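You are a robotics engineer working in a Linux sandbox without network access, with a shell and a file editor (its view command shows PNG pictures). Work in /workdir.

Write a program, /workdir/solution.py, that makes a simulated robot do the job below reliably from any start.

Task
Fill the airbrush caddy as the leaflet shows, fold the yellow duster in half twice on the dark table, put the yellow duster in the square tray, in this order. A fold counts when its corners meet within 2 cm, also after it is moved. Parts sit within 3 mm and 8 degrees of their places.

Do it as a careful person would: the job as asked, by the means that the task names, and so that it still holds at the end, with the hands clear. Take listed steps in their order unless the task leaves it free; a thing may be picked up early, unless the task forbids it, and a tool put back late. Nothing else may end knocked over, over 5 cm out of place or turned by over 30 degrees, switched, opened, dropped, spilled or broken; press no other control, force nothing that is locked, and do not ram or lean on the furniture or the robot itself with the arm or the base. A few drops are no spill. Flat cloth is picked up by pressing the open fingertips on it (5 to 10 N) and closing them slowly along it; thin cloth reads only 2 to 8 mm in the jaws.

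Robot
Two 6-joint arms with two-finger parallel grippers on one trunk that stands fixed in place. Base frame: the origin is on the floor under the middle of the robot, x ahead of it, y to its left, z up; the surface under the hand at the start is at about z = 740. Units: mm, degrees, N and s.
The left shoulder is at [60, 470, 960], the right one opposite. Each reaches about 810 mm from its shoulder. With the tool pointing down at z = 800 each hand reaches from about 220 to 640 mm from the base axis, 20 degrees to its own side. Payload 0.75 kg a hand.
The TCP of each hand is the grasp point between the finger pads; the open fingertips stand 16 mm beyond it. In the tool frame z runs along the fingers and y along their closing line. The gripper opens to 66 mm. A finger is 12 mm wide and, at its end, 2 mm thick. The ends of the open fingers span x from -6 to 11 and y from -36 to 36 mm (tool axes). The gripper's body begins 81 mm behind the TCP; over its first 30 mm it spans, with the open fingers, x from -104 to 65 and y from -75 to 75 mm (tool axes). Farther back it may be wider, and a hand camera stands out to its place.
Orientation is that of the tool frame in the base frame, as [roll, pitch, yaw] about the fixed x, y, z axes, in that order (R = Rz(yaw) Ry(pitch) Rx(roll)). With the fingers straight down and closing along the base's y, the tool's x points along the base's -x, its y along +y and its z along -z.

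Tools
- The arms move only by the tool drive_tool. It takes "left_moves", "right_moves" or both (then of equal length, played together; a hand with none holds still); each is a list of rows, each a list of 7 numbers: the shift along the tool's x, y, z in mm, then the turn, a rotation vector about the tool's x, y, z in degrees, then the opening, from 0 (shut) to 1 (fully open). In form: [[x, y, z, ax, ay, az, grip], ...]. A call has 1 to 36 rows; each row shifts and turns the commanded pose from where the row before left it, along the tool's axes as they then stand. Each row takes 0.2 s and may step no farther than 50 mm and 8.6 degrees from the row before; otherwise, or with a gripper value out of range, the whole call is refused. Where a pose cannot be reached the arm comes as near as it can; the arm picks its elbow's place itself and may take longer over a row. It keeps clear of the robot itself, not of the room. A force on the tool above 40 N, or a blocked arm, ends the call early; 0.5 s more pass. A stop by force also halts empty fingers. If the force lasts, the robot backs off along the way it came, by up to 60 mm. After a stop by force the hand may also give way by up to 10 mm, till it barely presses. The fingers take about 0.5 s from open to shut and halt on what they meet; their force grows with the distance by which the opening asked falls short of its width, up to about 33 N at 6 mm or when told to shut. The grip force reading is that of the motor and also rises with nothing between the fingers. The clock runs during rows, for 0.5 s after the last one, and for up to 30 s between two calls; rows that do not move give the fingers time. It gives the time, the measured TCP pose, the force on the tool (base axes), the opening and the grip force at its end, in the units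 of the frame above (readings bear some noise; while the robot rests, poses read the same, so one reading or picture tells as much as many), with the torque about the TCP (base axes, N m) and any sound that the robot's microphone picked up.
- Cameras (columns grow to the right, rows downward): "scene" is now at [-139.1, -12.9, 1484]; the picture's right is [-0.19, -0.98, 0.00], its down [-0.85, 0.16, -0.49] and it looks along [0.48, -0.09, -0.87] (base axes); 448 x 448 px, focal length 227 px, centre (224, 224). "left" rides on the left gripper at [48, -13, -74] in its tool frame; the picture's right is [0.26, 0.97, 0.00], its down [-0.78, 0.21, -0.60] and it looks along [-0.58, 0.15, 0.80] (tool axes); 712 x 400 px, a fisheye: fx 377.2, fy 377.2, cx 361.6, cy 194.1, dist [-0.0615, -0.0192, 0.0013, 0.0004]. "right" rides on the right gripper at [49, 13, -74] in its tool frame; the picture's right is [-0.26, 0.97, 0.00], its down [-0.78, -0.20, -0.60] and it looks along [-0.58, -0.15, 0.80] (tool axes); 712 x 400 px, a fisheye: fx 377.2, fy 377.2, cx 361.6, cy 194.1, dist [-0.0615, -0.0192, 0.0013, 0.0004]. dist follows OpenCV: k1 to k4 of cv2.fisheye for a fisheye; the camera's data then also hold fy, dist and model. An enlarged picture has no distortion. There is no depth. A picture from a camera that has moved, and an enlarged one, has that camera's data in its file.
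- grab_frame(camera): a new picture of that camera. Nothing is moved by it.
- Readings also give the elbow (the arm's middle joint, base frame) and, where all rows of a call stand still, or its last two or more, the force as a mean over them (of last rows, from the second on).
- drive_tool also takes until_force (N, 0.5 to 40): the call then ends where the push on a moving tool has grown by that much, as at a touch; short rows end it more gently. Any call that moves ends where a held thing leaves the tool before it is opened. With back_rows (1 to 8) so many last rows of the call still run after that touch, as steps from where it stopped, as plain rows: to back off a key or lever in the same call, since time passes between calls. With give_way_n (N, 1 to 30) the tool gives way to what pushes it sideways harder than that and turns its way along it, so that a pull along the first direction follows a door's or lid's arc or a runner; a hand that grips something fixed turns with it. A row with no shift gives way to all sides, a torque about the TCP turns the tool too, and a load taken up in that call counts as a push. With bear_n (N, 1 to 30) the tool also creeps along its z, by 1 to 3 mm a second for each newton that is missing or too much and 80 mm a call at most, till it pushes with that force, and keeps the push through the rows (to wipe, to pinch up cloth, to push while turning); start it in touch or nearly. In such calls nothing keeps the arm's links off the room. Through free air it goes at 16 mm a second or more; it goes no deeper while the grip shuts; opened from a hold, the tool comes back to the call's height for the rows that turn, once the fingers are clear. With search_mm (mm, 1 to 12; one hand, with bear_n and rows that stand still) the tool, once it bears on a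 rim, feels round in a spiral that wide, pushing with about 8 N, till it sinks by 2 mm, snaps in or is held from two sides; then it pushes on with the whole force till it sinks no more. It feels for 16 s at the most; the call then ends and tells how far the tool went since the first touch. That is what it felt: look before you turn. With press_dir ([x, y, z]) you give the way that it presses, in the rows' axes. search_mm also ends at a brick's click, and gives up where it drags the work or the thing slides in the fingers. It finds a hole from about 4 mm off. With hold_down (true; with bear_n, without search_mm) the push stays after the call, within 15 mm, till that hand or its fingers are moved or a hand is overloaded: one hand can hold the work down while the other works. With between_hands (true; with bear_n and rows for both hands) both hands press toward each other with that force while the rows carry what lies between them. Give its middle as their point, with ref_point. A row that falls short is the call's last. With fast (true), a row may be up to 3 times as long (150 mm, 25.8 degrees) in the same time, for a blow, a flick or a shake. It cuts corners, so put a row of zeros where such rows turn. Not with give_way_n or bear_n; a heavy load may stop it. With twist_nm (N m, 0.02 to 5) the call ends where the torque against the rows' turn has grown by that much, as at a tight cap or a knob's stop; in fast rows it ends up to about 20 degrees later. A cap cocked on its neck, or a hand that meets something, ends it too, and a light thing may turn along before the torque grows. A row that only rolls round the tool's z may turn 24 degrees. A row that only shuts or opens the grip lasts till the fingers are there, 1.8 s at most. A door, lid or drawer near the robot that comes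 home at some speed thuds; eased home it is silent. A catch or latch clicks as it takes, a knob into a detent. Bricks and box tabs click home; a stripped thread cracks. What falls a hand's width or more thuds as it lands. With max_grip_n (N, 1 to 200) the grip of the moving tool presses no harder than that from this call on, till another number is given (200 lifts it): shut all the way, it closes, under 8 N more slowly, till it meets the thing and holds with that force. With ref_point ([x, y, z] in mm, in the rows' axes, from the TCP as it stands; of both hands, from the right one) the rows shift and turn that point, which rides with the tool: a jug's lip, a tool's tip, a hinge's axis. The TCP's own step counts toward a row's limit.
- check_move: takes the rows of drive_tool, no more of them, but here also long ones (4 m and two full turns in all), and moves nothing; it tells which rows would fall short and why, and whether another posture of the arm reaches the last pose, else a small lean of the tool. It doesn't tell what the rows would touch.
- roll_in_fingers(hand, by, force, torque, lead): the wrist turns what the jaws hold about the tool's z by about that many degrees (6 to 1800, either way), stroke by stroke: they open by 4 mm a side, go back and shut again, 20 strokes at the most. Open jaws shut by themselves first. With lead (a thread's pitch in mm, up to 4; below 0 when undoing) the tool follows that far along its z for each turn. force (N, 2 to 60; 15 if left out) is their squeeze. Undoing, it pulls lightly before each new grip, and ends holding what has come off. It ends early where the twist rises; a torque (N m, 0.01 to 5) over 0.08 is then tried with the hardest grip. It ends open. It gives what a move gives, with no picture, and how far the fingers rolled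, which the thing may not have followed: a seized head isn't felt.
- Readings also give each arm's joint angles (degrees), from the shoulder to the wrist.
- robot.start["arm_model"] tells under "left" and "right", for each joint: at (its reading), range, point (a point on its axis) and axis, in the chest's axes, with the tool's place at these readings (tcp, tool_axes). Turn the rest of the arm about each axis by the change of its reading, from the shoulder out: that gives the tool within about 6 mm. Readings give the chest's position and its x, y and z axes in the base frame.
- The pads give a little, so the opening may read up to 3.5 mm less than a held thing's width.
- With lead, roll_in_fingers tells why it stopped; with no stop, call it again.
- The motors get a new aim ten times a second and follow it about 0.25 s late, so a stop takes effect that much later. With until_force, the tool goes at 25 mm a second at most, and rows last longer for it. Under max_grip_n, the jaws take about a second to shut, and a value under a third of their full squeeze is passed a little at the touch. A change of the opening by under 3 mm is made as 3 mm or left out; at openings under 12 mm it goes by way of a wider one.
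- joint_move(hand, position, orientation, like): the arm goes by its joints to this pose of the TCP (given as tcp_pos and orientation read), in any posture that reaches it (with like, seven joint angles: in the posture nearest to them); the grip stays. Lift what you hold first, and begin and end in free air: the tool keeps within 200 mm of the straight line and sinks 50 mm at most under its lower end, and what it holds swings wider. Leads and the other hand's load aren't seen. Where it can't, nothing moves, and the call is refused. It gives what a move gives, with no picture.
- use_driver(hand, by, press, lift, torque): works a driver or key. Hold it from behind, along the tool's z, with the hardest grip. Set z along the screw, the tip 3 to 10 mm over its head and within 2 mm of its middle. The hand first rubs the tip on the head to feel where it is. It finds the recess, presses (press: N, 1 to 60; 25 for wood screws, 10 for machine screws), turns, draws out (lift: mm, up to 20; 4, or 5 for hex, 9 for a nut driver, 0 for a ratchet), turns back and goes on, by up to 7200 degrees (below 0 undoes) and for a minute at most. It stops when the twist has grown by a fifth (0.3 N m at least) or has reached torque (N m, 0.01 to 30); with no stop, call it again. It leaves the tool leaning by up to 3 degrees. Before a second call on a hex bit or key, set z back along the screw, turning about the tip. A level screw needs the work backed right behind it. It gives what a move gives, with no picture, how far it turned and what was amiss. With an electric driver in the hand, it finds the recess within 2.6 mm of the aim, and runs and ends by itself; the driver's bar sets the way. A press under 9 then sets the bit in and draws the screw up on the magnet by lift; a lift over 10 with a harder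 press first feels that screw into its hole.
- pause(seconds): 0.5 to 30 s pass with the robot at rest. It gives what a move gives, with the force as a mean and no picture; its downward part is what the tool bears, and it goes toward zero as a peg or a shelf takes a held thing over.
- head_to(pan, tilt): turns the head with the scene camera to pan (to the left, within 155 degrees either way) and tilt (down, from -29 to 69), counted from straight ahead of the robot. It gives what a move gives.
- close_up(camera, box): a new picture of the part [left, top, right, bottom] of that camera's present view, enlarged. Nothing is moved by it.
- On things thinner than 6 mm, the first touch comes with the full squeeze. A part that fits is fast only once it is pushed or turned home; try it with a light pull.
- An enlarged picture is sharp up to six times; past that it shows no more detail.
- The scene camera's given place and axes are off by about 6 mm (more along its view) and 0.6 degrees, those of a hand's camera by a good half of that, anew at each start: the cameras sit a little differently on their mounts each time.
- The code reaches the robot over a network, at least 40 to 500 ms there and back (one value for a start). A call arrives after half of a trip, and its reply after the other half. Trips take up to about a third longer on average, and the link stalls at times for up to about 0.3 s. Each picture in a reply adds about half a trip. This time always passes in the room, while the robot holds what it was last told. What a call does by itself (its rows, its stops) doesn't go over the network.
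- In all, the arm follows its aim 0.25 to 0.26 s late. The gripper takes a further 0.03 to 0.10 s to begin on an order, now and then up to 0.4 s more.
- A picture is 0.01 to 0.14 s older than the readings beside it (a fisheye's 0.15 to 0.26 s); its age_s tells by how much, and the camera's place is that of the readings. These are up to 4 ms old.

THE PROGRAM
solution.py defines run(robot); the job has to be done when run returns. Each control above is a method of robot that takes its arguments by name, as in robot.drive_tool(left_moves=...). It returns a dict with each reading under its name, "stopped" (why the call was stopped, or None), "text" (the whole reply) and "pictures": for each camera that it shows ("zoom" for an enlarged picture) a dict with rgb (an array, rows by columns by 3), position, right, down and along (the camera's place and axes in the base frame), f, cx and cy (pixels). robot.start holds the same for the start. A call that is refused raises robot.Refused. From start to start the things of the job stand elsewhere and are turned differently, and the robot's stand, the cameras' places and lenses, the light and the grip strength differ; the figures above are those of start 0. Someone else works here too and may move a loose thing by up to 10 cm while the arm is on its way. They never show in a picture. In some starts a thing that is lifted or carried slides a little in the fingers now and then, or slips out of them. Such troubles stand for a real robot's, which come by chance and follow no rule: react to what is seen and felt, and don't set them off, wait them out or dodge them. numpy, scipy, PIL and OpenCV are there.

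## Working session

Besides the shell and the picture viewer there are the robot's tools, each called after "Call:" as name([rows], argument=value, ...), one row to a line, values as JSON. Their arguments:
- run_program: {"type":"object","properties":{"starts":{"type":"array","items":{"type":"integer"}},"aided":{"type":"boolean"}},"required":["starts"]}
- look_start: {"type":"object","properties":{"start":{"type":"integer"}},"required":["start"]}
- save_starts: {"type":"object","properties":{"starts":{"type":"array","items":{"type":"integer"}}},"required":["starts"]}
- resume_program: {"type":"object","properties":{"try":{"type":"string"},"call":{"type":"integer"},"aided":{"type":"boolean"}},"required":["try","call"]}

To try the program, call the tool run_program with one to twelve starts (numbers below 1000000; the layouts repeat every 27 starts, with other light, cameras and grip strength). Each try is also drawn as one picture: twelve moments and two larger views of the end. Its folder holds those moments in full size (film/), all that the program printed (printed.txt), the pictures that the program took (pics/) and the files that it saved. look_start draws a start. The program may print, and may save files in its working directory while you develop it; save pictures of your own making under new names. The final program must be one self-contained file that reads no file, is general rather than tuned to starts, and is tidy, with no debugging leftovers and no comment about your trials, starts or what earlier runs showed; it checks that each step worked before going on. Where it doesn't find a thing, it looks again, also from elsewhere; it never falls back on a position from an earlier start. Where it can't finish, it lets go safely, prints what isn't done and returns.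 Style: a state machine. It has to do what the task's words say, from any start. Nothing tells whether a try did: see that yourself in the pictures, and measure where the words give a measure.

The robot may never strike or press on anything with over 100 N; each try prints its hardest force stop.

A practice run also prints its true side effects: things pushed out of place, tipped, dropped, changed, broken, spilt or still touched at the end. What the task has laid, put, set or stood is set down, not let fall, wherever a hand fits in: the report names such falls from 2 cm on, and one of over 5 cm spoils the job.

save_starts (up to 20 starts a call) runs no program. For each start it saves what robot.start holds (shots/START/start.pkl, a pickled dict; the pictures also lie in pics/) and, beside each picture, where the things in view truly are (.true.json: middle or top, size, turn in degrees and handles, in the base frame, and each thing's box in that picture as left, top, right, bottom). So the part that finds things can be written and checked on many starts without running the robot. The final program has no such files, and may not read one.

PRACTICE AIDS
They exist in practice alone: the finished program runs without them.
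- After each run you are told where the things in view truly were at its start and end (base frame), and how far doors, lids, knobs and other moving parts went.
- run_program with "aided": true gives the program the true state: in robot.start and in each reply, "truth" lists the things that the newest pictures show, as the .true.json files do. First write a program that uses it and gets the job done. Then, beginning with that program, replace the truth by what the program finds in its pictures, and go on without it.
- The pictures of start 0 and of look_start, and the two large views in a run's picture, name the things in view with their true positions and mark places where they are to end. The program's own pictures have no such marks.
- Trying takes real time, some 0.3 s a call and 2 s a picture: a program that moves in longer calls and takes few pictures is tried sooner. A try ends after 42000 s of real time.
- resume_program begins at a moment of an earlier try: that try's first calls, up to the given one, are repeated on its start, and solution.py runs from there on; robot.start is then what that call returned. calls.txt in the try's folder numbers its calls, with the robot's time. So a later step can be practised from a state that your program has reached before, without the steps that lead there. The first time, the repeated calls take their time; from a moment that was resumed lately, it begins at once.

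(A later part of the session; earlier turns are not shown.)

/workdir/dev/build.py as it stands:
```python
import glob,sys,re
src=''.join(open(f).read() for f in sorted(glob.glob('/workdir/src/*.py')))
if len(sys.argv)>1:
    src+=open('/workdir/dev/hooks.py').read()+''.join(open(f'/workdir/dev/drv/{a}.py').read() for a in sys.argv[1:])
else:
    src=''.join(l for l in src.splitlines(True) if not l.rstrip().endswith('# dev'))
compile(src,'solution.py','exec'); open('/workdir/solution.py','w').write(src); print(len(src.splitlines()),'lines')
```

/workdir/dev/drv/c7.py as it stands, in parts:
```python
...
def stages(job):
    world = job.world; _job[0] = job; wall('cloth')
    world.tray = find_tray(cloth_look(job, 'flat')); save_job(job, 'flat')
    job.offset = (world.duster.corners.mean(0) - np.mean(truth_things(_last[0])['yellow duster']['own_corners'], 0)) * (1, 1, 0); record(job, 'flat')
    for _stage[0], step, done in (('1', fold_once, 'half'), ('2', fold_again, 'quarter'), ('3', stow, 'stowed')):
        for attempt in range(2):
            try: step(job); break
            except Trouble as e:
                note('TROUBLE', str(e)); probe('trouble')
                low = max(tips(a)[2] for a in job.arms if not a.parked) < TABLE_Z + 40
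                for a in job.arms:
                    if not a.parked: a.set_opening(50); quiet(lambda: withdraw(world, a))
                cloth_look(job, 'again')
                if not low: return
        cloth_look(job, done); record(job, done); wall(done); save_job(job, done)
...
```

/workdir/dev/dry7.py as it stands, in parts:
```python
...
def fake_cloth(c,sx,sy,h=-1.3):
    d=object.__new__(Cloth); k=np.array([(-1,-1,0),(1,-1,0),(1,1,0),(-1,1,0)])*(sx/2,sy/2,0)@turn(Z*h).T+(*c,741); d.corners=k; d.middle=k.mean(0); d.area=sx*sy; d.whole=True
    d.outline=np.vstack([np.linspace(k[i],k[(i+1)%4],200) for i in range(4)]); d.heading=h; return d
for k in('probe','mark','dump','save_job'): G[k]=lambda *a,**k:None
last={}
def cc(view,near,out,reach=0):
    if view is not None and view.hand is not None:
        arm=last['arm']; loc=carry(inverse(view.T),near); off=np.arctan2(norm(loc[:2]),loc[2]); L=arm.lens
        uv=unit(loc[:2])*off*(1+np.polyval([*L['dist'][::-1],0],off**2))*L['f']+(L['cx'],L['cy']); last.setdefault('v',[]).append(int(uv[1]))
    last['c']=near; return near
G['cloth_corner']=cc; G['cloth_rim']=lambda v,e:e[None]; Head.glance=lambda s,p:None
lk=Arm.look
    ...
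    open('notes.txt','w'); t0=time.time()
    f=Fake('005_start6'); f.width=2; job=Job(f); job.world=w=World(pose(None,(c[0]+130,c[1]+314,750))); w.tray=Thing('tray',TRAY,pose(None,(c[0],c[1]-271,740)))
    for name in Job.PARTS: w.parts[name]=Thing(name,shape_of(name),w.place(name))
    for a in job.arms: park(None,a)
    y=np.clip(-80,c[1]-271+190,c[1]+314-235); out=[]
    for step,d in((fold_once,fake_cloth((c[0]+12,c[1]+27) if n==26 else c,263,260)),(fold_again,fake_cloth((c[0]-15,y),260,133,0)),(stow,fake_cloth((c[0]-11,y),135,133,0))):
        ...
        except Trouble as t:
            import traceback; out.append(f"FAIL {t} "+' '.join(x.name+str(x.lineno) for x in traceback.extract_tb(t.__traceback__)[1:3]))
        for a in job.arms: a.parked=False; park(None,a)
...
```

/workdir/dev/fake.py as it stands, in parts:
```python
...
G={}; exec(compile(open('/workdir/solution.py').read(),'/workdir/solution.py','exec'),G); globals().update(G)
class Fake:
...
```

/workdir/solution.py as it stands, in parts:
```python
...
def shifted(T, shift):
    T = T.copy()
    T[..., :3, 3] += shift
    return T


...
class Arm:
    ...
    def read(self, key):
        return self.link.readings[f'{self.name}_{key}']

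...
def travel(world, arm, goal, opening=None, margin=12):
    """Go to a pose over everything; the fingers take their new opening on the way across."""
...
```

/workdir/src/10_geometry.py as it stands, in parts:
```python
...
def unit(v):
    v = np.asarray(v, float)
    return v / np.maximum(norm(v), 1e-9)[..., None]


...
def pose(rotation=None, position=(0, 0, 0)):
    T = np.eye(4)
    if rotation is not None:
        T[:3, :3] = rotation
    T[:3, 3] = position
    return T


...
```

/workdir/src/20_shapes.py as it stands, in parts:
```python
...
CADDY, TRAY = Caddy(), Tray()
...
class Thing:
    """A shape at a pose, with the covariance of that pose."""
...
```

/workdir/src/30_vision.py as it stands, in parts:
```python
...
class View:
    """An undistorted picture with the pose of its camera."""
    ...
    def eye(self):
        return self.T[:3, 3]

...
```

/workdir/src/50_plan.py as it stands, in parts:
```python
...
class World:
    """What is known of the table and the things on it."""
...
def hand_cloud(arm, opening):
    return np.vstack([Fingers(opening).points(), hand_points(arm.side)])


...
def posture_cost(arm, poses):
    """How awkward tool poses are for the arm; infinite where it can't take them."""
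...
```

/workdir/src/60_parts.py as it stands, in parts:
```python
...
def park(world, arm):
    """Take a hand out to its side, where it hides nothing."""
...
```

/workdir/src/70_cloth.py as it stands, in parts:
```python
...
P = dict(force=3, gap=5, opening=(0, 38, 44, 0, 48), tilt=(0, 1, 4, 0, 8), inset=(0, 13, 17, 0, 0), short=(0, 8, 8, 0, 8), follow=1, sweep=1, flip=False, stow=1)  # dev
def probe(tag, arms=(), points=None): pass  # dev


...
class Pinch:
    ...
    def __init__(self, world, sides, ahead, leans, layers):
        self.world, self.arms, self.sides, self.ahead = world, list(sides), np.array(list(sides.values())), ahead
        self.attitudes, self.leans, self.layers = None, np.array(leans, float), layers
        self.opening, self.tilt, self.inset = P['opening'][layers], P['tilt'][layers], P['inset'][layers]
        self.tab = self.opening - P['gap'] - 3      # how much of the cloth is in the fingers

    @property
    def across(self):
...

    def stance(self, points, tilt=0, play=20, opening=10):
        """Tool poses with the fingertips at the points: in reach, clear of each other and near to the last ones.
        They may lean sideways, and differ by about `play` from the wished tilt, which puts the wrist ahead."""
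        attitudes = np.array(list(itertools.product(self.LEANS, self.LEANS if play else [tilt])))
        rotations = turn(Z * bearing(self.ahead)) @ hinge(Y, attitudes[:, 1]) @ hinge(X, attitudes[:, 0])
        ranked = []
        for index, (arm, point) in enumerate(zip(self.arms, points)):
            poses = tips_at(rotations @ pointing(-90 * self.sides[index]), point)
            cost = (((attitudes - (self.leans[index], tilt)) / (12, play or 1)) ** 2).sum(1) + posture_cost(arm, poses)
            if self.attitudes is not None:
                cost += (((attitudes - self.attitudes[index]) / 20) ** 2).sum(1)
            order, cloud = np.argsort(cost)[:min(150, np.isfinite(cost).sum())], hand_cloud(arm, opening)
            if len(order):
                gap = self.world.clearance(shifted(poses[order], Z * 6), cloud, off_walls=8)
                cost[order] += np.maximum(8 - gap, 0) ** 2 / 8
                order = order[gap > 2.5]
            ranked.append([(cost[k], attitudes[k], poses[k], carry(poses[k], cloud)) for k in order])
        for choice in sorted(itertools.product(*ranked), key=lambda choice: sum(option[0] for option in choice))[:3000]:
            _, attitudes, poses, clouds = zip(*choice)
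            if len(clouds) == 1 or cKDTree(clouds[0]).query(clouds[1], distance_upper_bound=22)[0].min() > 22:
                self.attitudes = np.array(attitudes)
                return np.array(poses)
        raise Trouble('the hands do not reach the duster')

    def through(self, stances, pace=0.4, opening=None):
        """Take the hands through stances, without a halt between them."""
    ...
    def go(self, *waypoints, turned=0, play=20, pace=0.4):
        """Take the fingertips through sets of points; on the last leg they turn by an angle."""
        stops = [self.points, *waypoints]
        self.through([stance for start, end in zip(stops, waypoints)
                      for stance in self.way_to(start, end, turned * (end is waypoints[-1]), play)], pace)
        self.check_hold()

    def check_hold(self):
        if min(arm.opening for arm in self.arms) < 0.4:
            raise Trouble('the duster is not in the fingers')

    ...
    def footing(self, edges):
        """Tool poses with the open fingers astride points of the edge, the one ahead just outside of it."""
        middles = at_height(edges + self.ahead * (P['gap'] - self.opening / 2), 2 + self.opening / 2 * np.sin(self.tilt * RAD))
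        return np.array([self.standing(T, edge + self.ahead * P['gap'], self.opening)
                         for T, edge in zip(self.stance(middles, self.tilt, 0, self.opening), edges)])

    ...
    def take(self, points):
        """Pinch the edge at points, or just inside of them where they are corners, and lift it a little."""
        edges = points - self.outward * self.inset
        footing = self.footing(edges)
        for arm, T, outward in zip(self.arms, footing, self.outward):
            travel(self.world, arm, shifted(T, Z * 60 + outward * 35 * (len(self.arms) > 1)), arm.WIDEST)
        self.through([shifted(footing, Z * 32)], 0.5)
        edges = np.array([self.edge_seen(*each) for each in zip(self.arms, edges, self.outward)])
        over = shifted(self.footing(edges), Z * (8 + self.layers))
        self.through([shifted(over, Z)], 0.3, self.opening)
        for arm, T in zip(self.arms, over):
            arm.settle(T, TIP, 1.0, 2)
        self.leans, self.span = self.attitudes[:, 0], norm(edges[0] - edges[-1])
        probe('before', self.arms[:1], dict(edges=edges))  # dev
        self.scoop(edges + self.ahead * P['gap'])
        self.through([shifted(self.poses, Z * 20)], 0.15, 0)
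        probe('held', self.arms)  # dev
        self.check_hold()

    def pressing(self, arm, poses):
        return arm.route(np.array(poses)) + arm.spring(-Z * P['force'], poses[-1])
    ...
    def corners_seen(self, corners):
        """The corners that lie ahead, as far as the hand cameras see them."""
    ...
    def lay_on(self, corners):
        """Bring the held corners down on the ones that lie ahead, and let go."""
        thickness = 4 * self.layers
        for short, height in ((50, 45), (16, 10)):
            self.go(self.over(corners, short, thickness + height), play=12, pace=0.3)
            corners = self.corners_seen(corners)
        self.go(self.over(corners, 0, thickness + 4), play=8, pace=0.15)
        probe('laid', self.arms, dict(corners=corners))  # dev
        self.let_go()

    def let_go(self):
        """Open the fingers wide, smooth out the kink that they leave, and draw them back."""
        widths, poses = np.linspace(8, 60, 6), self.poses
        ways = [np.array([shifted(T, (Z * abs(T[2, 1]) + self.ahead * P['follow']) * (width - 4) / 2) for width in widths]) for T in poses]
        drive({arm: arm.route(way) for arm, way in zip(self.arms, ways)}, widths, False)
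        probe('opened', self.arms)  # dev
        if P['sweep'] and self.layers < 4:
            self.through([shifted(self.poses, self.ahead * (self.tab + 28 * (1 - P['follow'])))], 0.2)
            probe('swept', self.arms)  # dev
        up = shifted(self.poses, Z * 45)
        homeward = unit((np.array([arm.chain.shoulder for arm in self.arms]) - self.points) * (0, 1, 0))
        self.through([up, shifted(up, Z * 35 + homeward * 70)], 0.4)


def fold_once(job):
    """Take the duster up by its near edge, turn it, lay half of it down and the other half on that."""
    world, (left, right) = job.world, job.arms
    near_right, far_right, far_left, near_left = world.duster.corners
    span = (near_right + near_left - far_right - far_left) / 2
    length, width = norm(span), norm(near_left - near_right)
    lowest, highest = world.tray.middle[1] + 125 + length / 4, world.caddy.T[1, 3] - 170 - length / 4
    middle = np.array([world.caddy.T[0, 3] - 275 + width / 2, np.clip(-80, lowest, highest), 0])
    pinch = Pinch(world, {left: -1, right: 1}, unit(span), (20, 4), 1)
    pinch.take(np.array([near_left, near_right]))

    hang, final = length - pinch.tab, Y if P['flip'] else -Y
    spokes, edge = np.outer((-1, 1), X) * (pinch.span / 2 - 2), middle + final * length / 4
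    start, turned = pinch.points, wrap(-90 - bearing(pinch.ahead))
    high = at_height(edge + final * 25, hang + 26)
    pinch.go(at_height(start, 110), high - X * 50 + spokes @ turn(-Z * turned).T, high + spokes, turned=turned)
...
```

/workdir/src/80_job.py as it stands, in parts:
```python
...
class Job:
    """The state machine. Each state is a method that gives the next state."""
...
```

```bash
cd /workdir; python - <<'E'
p='/workdir/src/70_cloth.py'; s=open(p).read()
s=s.replace("""        for arm, T, outward in zip(self.arms, footing, self.outward):
            travel(self.world, arm, shifted(T, Z * 60 + outward * 35 * (len(self.arms) > 1)), arm.WIDEST)
        self.through([shifted(footing, Z * 32)], 0.5)
""","""        for arm, T in zip(self.arms, shifted(footing, self.outward * 14 - footing[:, :3, 2] * 40)):
            travel(self.world, arm, T, arm.WIDEST)
""")
open(p,'w').write(s)
E
python dev/build.py util c7; cd dev; sed -i 's/extract_tb(t.__traceback__)\[1:3\]/extract_tb(t.__traceback__)[1:5]/' dry7.py; python dry7.py "" 9; sed -n 2160,2166p ../solution.py; tail -5 /tmp/fake/notes.txt
```

```text
2537 lines
9 (472, -24) FAIL a pose is out of reach fold_once2193 lay_on2148 let18 let_go2154 | FAIL a pose is out of reach fold_again2207 lay_on2148 let18 let_go2157 | [0][0,0] vNone 146 3
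        homeward = unit((np.array([arm.chain.shoulder for arm in self.arms]) - self.points) * (0, 1, 0))
        self.through([up, shifted(up, Z * 35 + homeward * 70)], 0.4)


def fold_once(job):
    """Take the duster up by its near edge, turn it, lay half of it down and the other half on that."""
    world, (left, right) = job.world, job.arms
[47 122s] closed [ -5.45  -6.09 -13.04   0.3    0.1   -0.8    2.     0.1 ]
[48 124s] through [0. 8.] [0.23 0.19 0.48 2.  ]
[49 131s] through [0. 4.] [-0.07 -0.03 -0.21  2.  ]
[50 136s] through [0. 0.] [0.29 0.14 0.39 2.  ]
[52 142s] through [0. 0.] [ 0.23  0.07  0.35 60.  ]
```

```bash
cd /workdir; grep through /tmp/fake/notes.txt | head -20; sed -n 2150,2158p solution.py
```

```text
[7 17s] through [20.  1.  4.  1.] [-0.08  0.13 -0.83 38.  ] [-0.1  -0.12 -0.78 38.  ]
[10 25s] through [20.  1.  4.  1.] [ 0.45 -0.44  0.32  2.  ] [0.22 0.25 0.12 2.  ]
[13 43s] through [ 20. -36.  12.   4.] [-0.17 -0.32 -0.85  2.  ] [ 0.07  0.04 -1.01  2.  ]
[14 51s] through [20.  0. 16. 20.] [ 0.06 -0.32  0.27  2.  ] [-0.05 -0.04 -1.15  2.  ]
[15 54s] through [20.  0. 16.  4.] [-0.01  0.17 -1.03  2.  ] [-0.17  0.14 -0.93  2.  ]
[18 58s] through [24. -8. 16.  0.] [-0.03  0.08 -0.92  2.  ] [-0.16  0.1  -0.9   2.  ]
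[21 61s] through [ 24. -12.  16.   0.] [ 0.08  0.31 -1.12  2.  ] [0.22 0.27 0.28 2.  ]
[28 79s] through [ 36.   4. -24.   4.] [-0.04  0.05 -0.39 44.  ] [-0.02 -0.02 -0.29 44.  ]
[31 87s] through [ 36.   4. -24.   4.] [ 0.3  -0.38  0.58  2.  ] [0.27 0.24 0.35 2.  ]
[32 91s] through [-36.   0.  24.  -4.] [ 0.08 -0.1   0.36  2.  ] [0.13 0.11 0.31 2.  ]
[33 95s] through [-36.   0.  24.   0.] [-0.04  0.04 -0.43  2.  ] [-0.01 -0.02 -0.34  2.  ]
[36 98s] through [-36.   0.  24.   0.] [-0.06  0.06 -0.44  2.  ] [-0.05  0.02 -0.34  2.  ]
[39 102s] through [-36.  -4.  24.   0.] [-0.19 -0.04 -0.45  2.  ] [-0.04 -0.03 -0.37  2.  ]
[45 116s] through [0. 8.] [-0.04  0.01 -0.14 48.  ]
[48 124s] through [0. 8.] [0.23 0.19 0.48 2.  ]
[49 131s] through [0. 4.] [-0.07 -0.03 -0.21  2.  ]
[50 136s] through [0. 0.] [0.29 0.14 0.39 2.  ]
[52 142s] through [0. 0.] [ 0.23  0.07  0.35 60.  ]
    def let_go(self):
        """Open the fingers wide, smooth out the kink that they leave, and draw them back."""
        widths, poses = np.linspace(8, 60, 6), self.poses
        ways = [np.array([shifted(T, (Z * abs(T[2, 1]) + self.ahead * P['follow']) * (width - 4) / 2) for width in widths]) for T in poses]
        drive({arm: arm.route(way) for arm, way in zip(self.arms, ways)}, widths, False)
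        probe('opened', self.arms)  # dev
        if P['sweep'] and self.layers < 4:
            self.through([shifted(self.poses, self.ahead * (self.tab + 28 * (1 - P['follow'])))], 0.2)
            probe('swept', self.arms)  # dev
```

```bash
cd /workdir; python - <<'E'
p='/workdir/src/70_cloth.py'; s=open(p).read()
s=s.replace("""        self.tab = self.opening - P['gap'] - 3      # how much of the cloth is in the fingers
""","""        self.tab = self.opening - P['gap'] - 3      # how much of the cloth is in the fingers
        self.onward = Z * 35        # how much farther the hands have to be able to go from a stance
""")
s=s.replace("""            cost = (((attitudes - (self.leans[index], tilt)) / (12, play or 1)) ** 2).sum(1) + posture_cost(arm, poses)
""","""            cost = (((attitudes - (self.leans[index], tilt)) / (12, play or 1)) ** 2).sum(1)
            cost += posture_cost(arm, poses) + posture_cost(arm, shifted(poses, self.onward))
""")
s=s.replace("""        probe('held', self.arms)  # dev
        self.check_hold()
""","""        probe('held', self.arms)  # dev
        self.onward = Z * 5
        self.check_hold()
""")
s=s.replace("""            corners = self.corners_seen(corners)
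        self.go(""","""            corners, self.onward = self.corners_seen(corners), self.ahead * (28 + self.tab) + Z * 10
        self.go(""")
s=s.replace("""        up = shifted(self.poses, Z * 45)
        homeward = unit((np.array([arm.chain.shoulder for arm in self.arms]) - self.points) * (0, 1, 0))
        self.through([up, shifted(up, Z * 35 + homeward * 70)], 0.4)
""","""        self.onward, up = Z * 5, self.points + Z * 50
        self.go(up, up + Z * 30 + [Y * 70 * arm.side for arm in self.arms], play=8)
""")
s=s.replace("def stance(self, points, tilt=0, play=20, opening=10):","def stance(self, points, tilt=0, play=20):")
s=s.replace("hand_cloud(arm, opening)","hand_cloud(arm, max(arm.opening, 10))").replace("self.stance(middles, self.tilt, 0, self.opening)","self.stance(middles, self.tilt, 0)")
open(p,'w').write(s)
E
python dev/build.py util c7; cd dev;  (python dry7.py > /tmp/a.txt 2>&1 & python dry7.py "P.update(flip=True,stow=2)" > /tmp/b.txt 2>&1; wait); cat /tmp/a.txt /tmp/b.txt
```

```text
2539 lines
0 (422, -174) [20,4][20,-32,16,0] v[81,79,-17,46,22,58] | [-32,28][-36,-8,24,0] v[68,67,59,61,91,98] | [0][0,0] vNone 168 3
1 (472, -124) [20,4][20,-32,16,0] v[80,80,-17,44,20,57] | [-36,24][-40,-16,24,0] v[67,68,57,65,63,97] | [0][0,0] vNone 168 4
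2 (472, -74) [20,4][20,-32,16,0] v[80,80,-17,44,20,57] | [-36,24][-40,-16,24,0] v[67,67,57,66,63,98] | [0][0,0] vNone 167 4
3 (472, -174) [20,4][20,-36,16,0] v[81,80,-22,45,18,58] | [-36,24][-40,-20,24,0] v[68,68,57,65,63,97] | [0][0,0] vNone 169 3
4 (422, -74) [20,4][20,-24,16,0] v[80,80,-17,46,24,58] | [-32,28][-36,-4,24,0] v[68,67,59,61,91,98] | [0][0,0] vNone 163 4
5 (522, -24) [20,4][20,-40,20,8] v[80,80,-22,54,14,58] | FAIL the hands do not reach the duster fold_again2209 lay_on2149 go2052 way_to2045 | [0][0,0] vNone 159 3
6 (422, -24) [16,4][20,-24,16,0] v[80,81,-11,46,24,58] | [-32,28][-36,-4,24,0] v[67,67,59,62,91,99] | [0][0,0] vNone 163 4
8 (522, 26) [16,4][24,-28,24,8] v[80,80,-11,57,19,60] | [-32,28][-32,-32,32,-8] v[68,67,59,62,46,90] | [0][0,0] vNone 169 3
9 (472, -24) [16,4][20,-32,16,0] v[81,80,-11,44,23,58] | [-36,24][-40,-16,24,0] v[67,67,57,66,63,98] | [0][0,0] vNone 166 3
10 (522, -124) [20,4][20,-40,20,8] v[81,80,-22,54,14,58] | FAIL the hands do not reach the duster fold_again2209 lay_on2149 go2052 way_to2045 | [0][0,0] vNone 160 3
18 (422, 27) [16,4][20,-16,16,0] v[80,80,-11,45,30,59] | [-32,28][-32,0,28,0] v[67,67,58,62,99,99] | [0][0,0] vNone 161 4
21 (422, -124) [20,4][20,-24,16,0] v[80,80,-17,46,24,58] | [-32,28][-36,-4,24,0] v[68,67,59,61,91,98] | [0][0,0] vNone 166 4
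26 (522, -124) [20,4][20,-40,20,8] v[80,80,-22,54,14,58] | FAIL the hands do not reach the duster fold_again2209 lay_on2149 go2052 way_to2045 | [0][0,0] vNone 160 3
0 (422, -174) [-20,-4][-20,0,-24,-8] v[81,79,86,125,106,114] | [-32,28][-36,-8,24,0] v[68,67,59,61,91,98] | [0][0,0] vNone 162 4
1 (472, -124) [-20,-4][-20,0,-32,-20] v[80,80,86,121,106,116] | [-36,24][-40,-16,24,0] v[67,68,57,65,63,97] | [0][0,0] vNone 164 4
2 (472, -74) [-20,-4][-20,0,-32,-20] v[80,80,86,121,106,115] | [-36,24][-40,-16,24,0] v[67,67,57,66,63,98] | [0][0,0] vNone 161 4
3 (472, -174) [-20,-4][-20,0,-28,-16] v[81,80,97,126,109,116] | [-36,24][-40,-20,24,0] v[68,68,57,65,63,97] | [0][0,0] vNone 164 4
4 (422, -74) [-20,-4][-20,0,-24,-12] v[80,80,76,126,106,111] | [-32,28][-36,-4,24,0] v[68,67,59,61,91,98] | [0][0,0] vNone 157 4
5 (522, -24) FAIL the hands do not reach the duster fold_once2195 lay_on2149 go2052 way_to2045 | FAIL the hands do not reach the duster fold_again2209 lay_on2149 go2052 way_to2045 | [0][0,0] vNone 138 3
6 (422, -24) [-16,-4][-16,0,-24,-12] v[80,81,80,125,107,111] | [-32,28][-36,-4,24,0] v[67,67,59,62,91,99] | [0][0,0] vNone 156 4
8 (522, 26) FAIL the hands do not reach the duster fold_once2195 lay_on2147 go2052 way_to2045 | [-32,28][-32,-32,32,-8] v[68,67,59,62,46,90] | FAIL the hands do not reach the duster stow2219 take2089 footing2070 stance2024 114 2
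9 (472, -24) [-16,-4][-20,0,-32,-20] v[81,80,90,121,106,115] | [-36,24][-40,-16,24,0] v[67,67,57,66,63,98] | [0][0,0] vNone 159 3
10 (522, -124) FAIL the hands do not reach the duster fold_once2195 lay_on2149 go2052 way_to2045 | FAIL the hands do not reach the duster fold_again2209 lay_on2149 go2052 way_to2045 | [0][0,0] vNone 142 3
18 (422, 27) [-16,-4][-16,0,-28,-16] v[80,80,79,126,107,116] | [-32,28][-32,0,28,0] v[67,67,58,62,99,99] | FAIL the hands do not reach the duster stow2219 take2089 footing2070 stance2024 125 3
21 (422, -124) [-20,-4][-20,0,-24,-12] v[80,80,76,126,106,111] | [-32,28][-36,-4,24,0] v[68,67,59,61,91,98] | [0][0,0] vNone 161 4
26 (522, -124) FAIL the hands do not reach the duster fold_once2195 lay_on2149 go2052 way_to2045 | FAIL the hands do not reach the duster fold_again2209 lay_on2149 go2052 way_to2045 | [0][0,0] vNone 142 3
```

```bash
cd /workdir; sed -i "s/np.clip(-80, lowest, highest)/np.clip(-80 if P['flip'] else -30, lowest, highest)/" src/70_cloth.py
sed -i '/^def variant/,/^for i, n in/d' dev/drv/c7.py
sed -i "s/y=np.clip(-80,/y=np.clip(-80 if P['flip'] else -30,/" dev/dry7.py
python dev/build.py util c7; cd dev; python dry7.py "" 6,9; python dry7.py "P.update(flip=True,stow=2,follow=0)" 6
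cat > /tmp/t.py <<'E'
import sys; sys.argv=['x','','none']; sys.path.insert(0,'/workdir/dev')
src=open('/workdir/dev/dry7.py').read().replace("for k in('probe','mark','dump','save_job')","for k in('dump','save_job','tell')").replace("Head.glance=lambda s,p:None","Head.glance=lambda s,p:View(np.zeros((50,50,3),'u1'),100,(25,25),np.eye(4))").replace("view.hand is not None","view.hand is not None")
exec(src)
f=Fake('005_start6'); f.width=2; job=Job(f); c=(422,-24); job.world=w=World(pose(None,(c[0]+130,c[1]+314,750))); tray=Thing('tray',TRAY,pose(None,(c[0],c[1]-271,740)))
for a in job.arms: park(None,a)
cl={'flat':fake_cloth(c,263,260),'half':fake_cloth((407,-30),260,133,0),'quarter':fake_cloth((411,-30),135,133,0),'stowed':fake_cloth((411,-290),135,133,0)}
def look_(job,tag):
    for a in job.arms: park(job.world,a)
    job.world.duster=cl[tag]
G['cloth_look']=look_; G['find_tray']=lambda v:tray; w.duster=cl['flat']
stages(job); print(open('notes.txt').read()[-900:])
E
python /tmp/t.py
```

```text
2535 lines
6 (422, -24) [16,4][16,-12,16,0] v[80,81,-11,44,35,59] | [-36,24][-36,0,24,0] v[67,67,55,66,100,99] | [0][0,0] vNone 160 4
9 (472, -24) [16,4][20,-16,16,8] v[81,80,-11,48,33,57] | [-32,28][-36,-8,28,0] v[68,67,59,62,91,99] | [0][0,0] vNone 164 4
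6 (422, -24) [-16,-4][-16,0,-24,-12] v[80,81,80,125,107,111] | [-32,28][-36,-4,24,0] v[67,67,59,62,91,99] | [0][0,0] vNone 158 4
5  2.  ] [-0.07 -0.06 -0.38  2.  ]
[52 121s] corner left [477.   36.5 742. ] [0. 0. 0.]
[53 122s] corner right [477.  -96.5 742. ] [0. 0. 0.]
[54 124s] through [-36.   0.  24.   0.] [ 0.12 -0.1  -0.18  2.  ] [-0.08 -0.06 -0.39  2.  ]
[60 131s] through [-36.   0.  24.   0.] [ 0.09 -0.07 -0.2  60.  ] [-0.09 -0.06 -0.43 60.  ]
[63 137s] through [-28. -20.  20. -20.] [ 0.09 -0.06  0.36 60.  ] [ 0.12  0.08  0.37 60.  ]
[65 148s] WALL quarter 20:11:42
[67 154s] edge right [0. 0. 0.]
[68 156s] through [0. 8.] [-0.05 -0.04 -0.2  48.  ]
[70 158s] press [ -4.45  -6.97 -13.39   0.3    0.1   -0.8 ]
[71 162s] closed [ -4.76  -6.84 -13.53   0.3    0.1   -0.8    2.     0.1 ]
[72 164s] through [0. 8.] [0.11 0.08 0.29 2.  ]
[75 174s] through [0. 4.] [0.1  0.04 0.25 2.  ]
[76 179s] through [0. 0.] [-0.05 -0.03 -0.14  2.  ]
[80 186s] through [0. 0.] [ 0.08  0.03  0.17 60.  ]
[81 190s] WALL stowed 20:11:43
```

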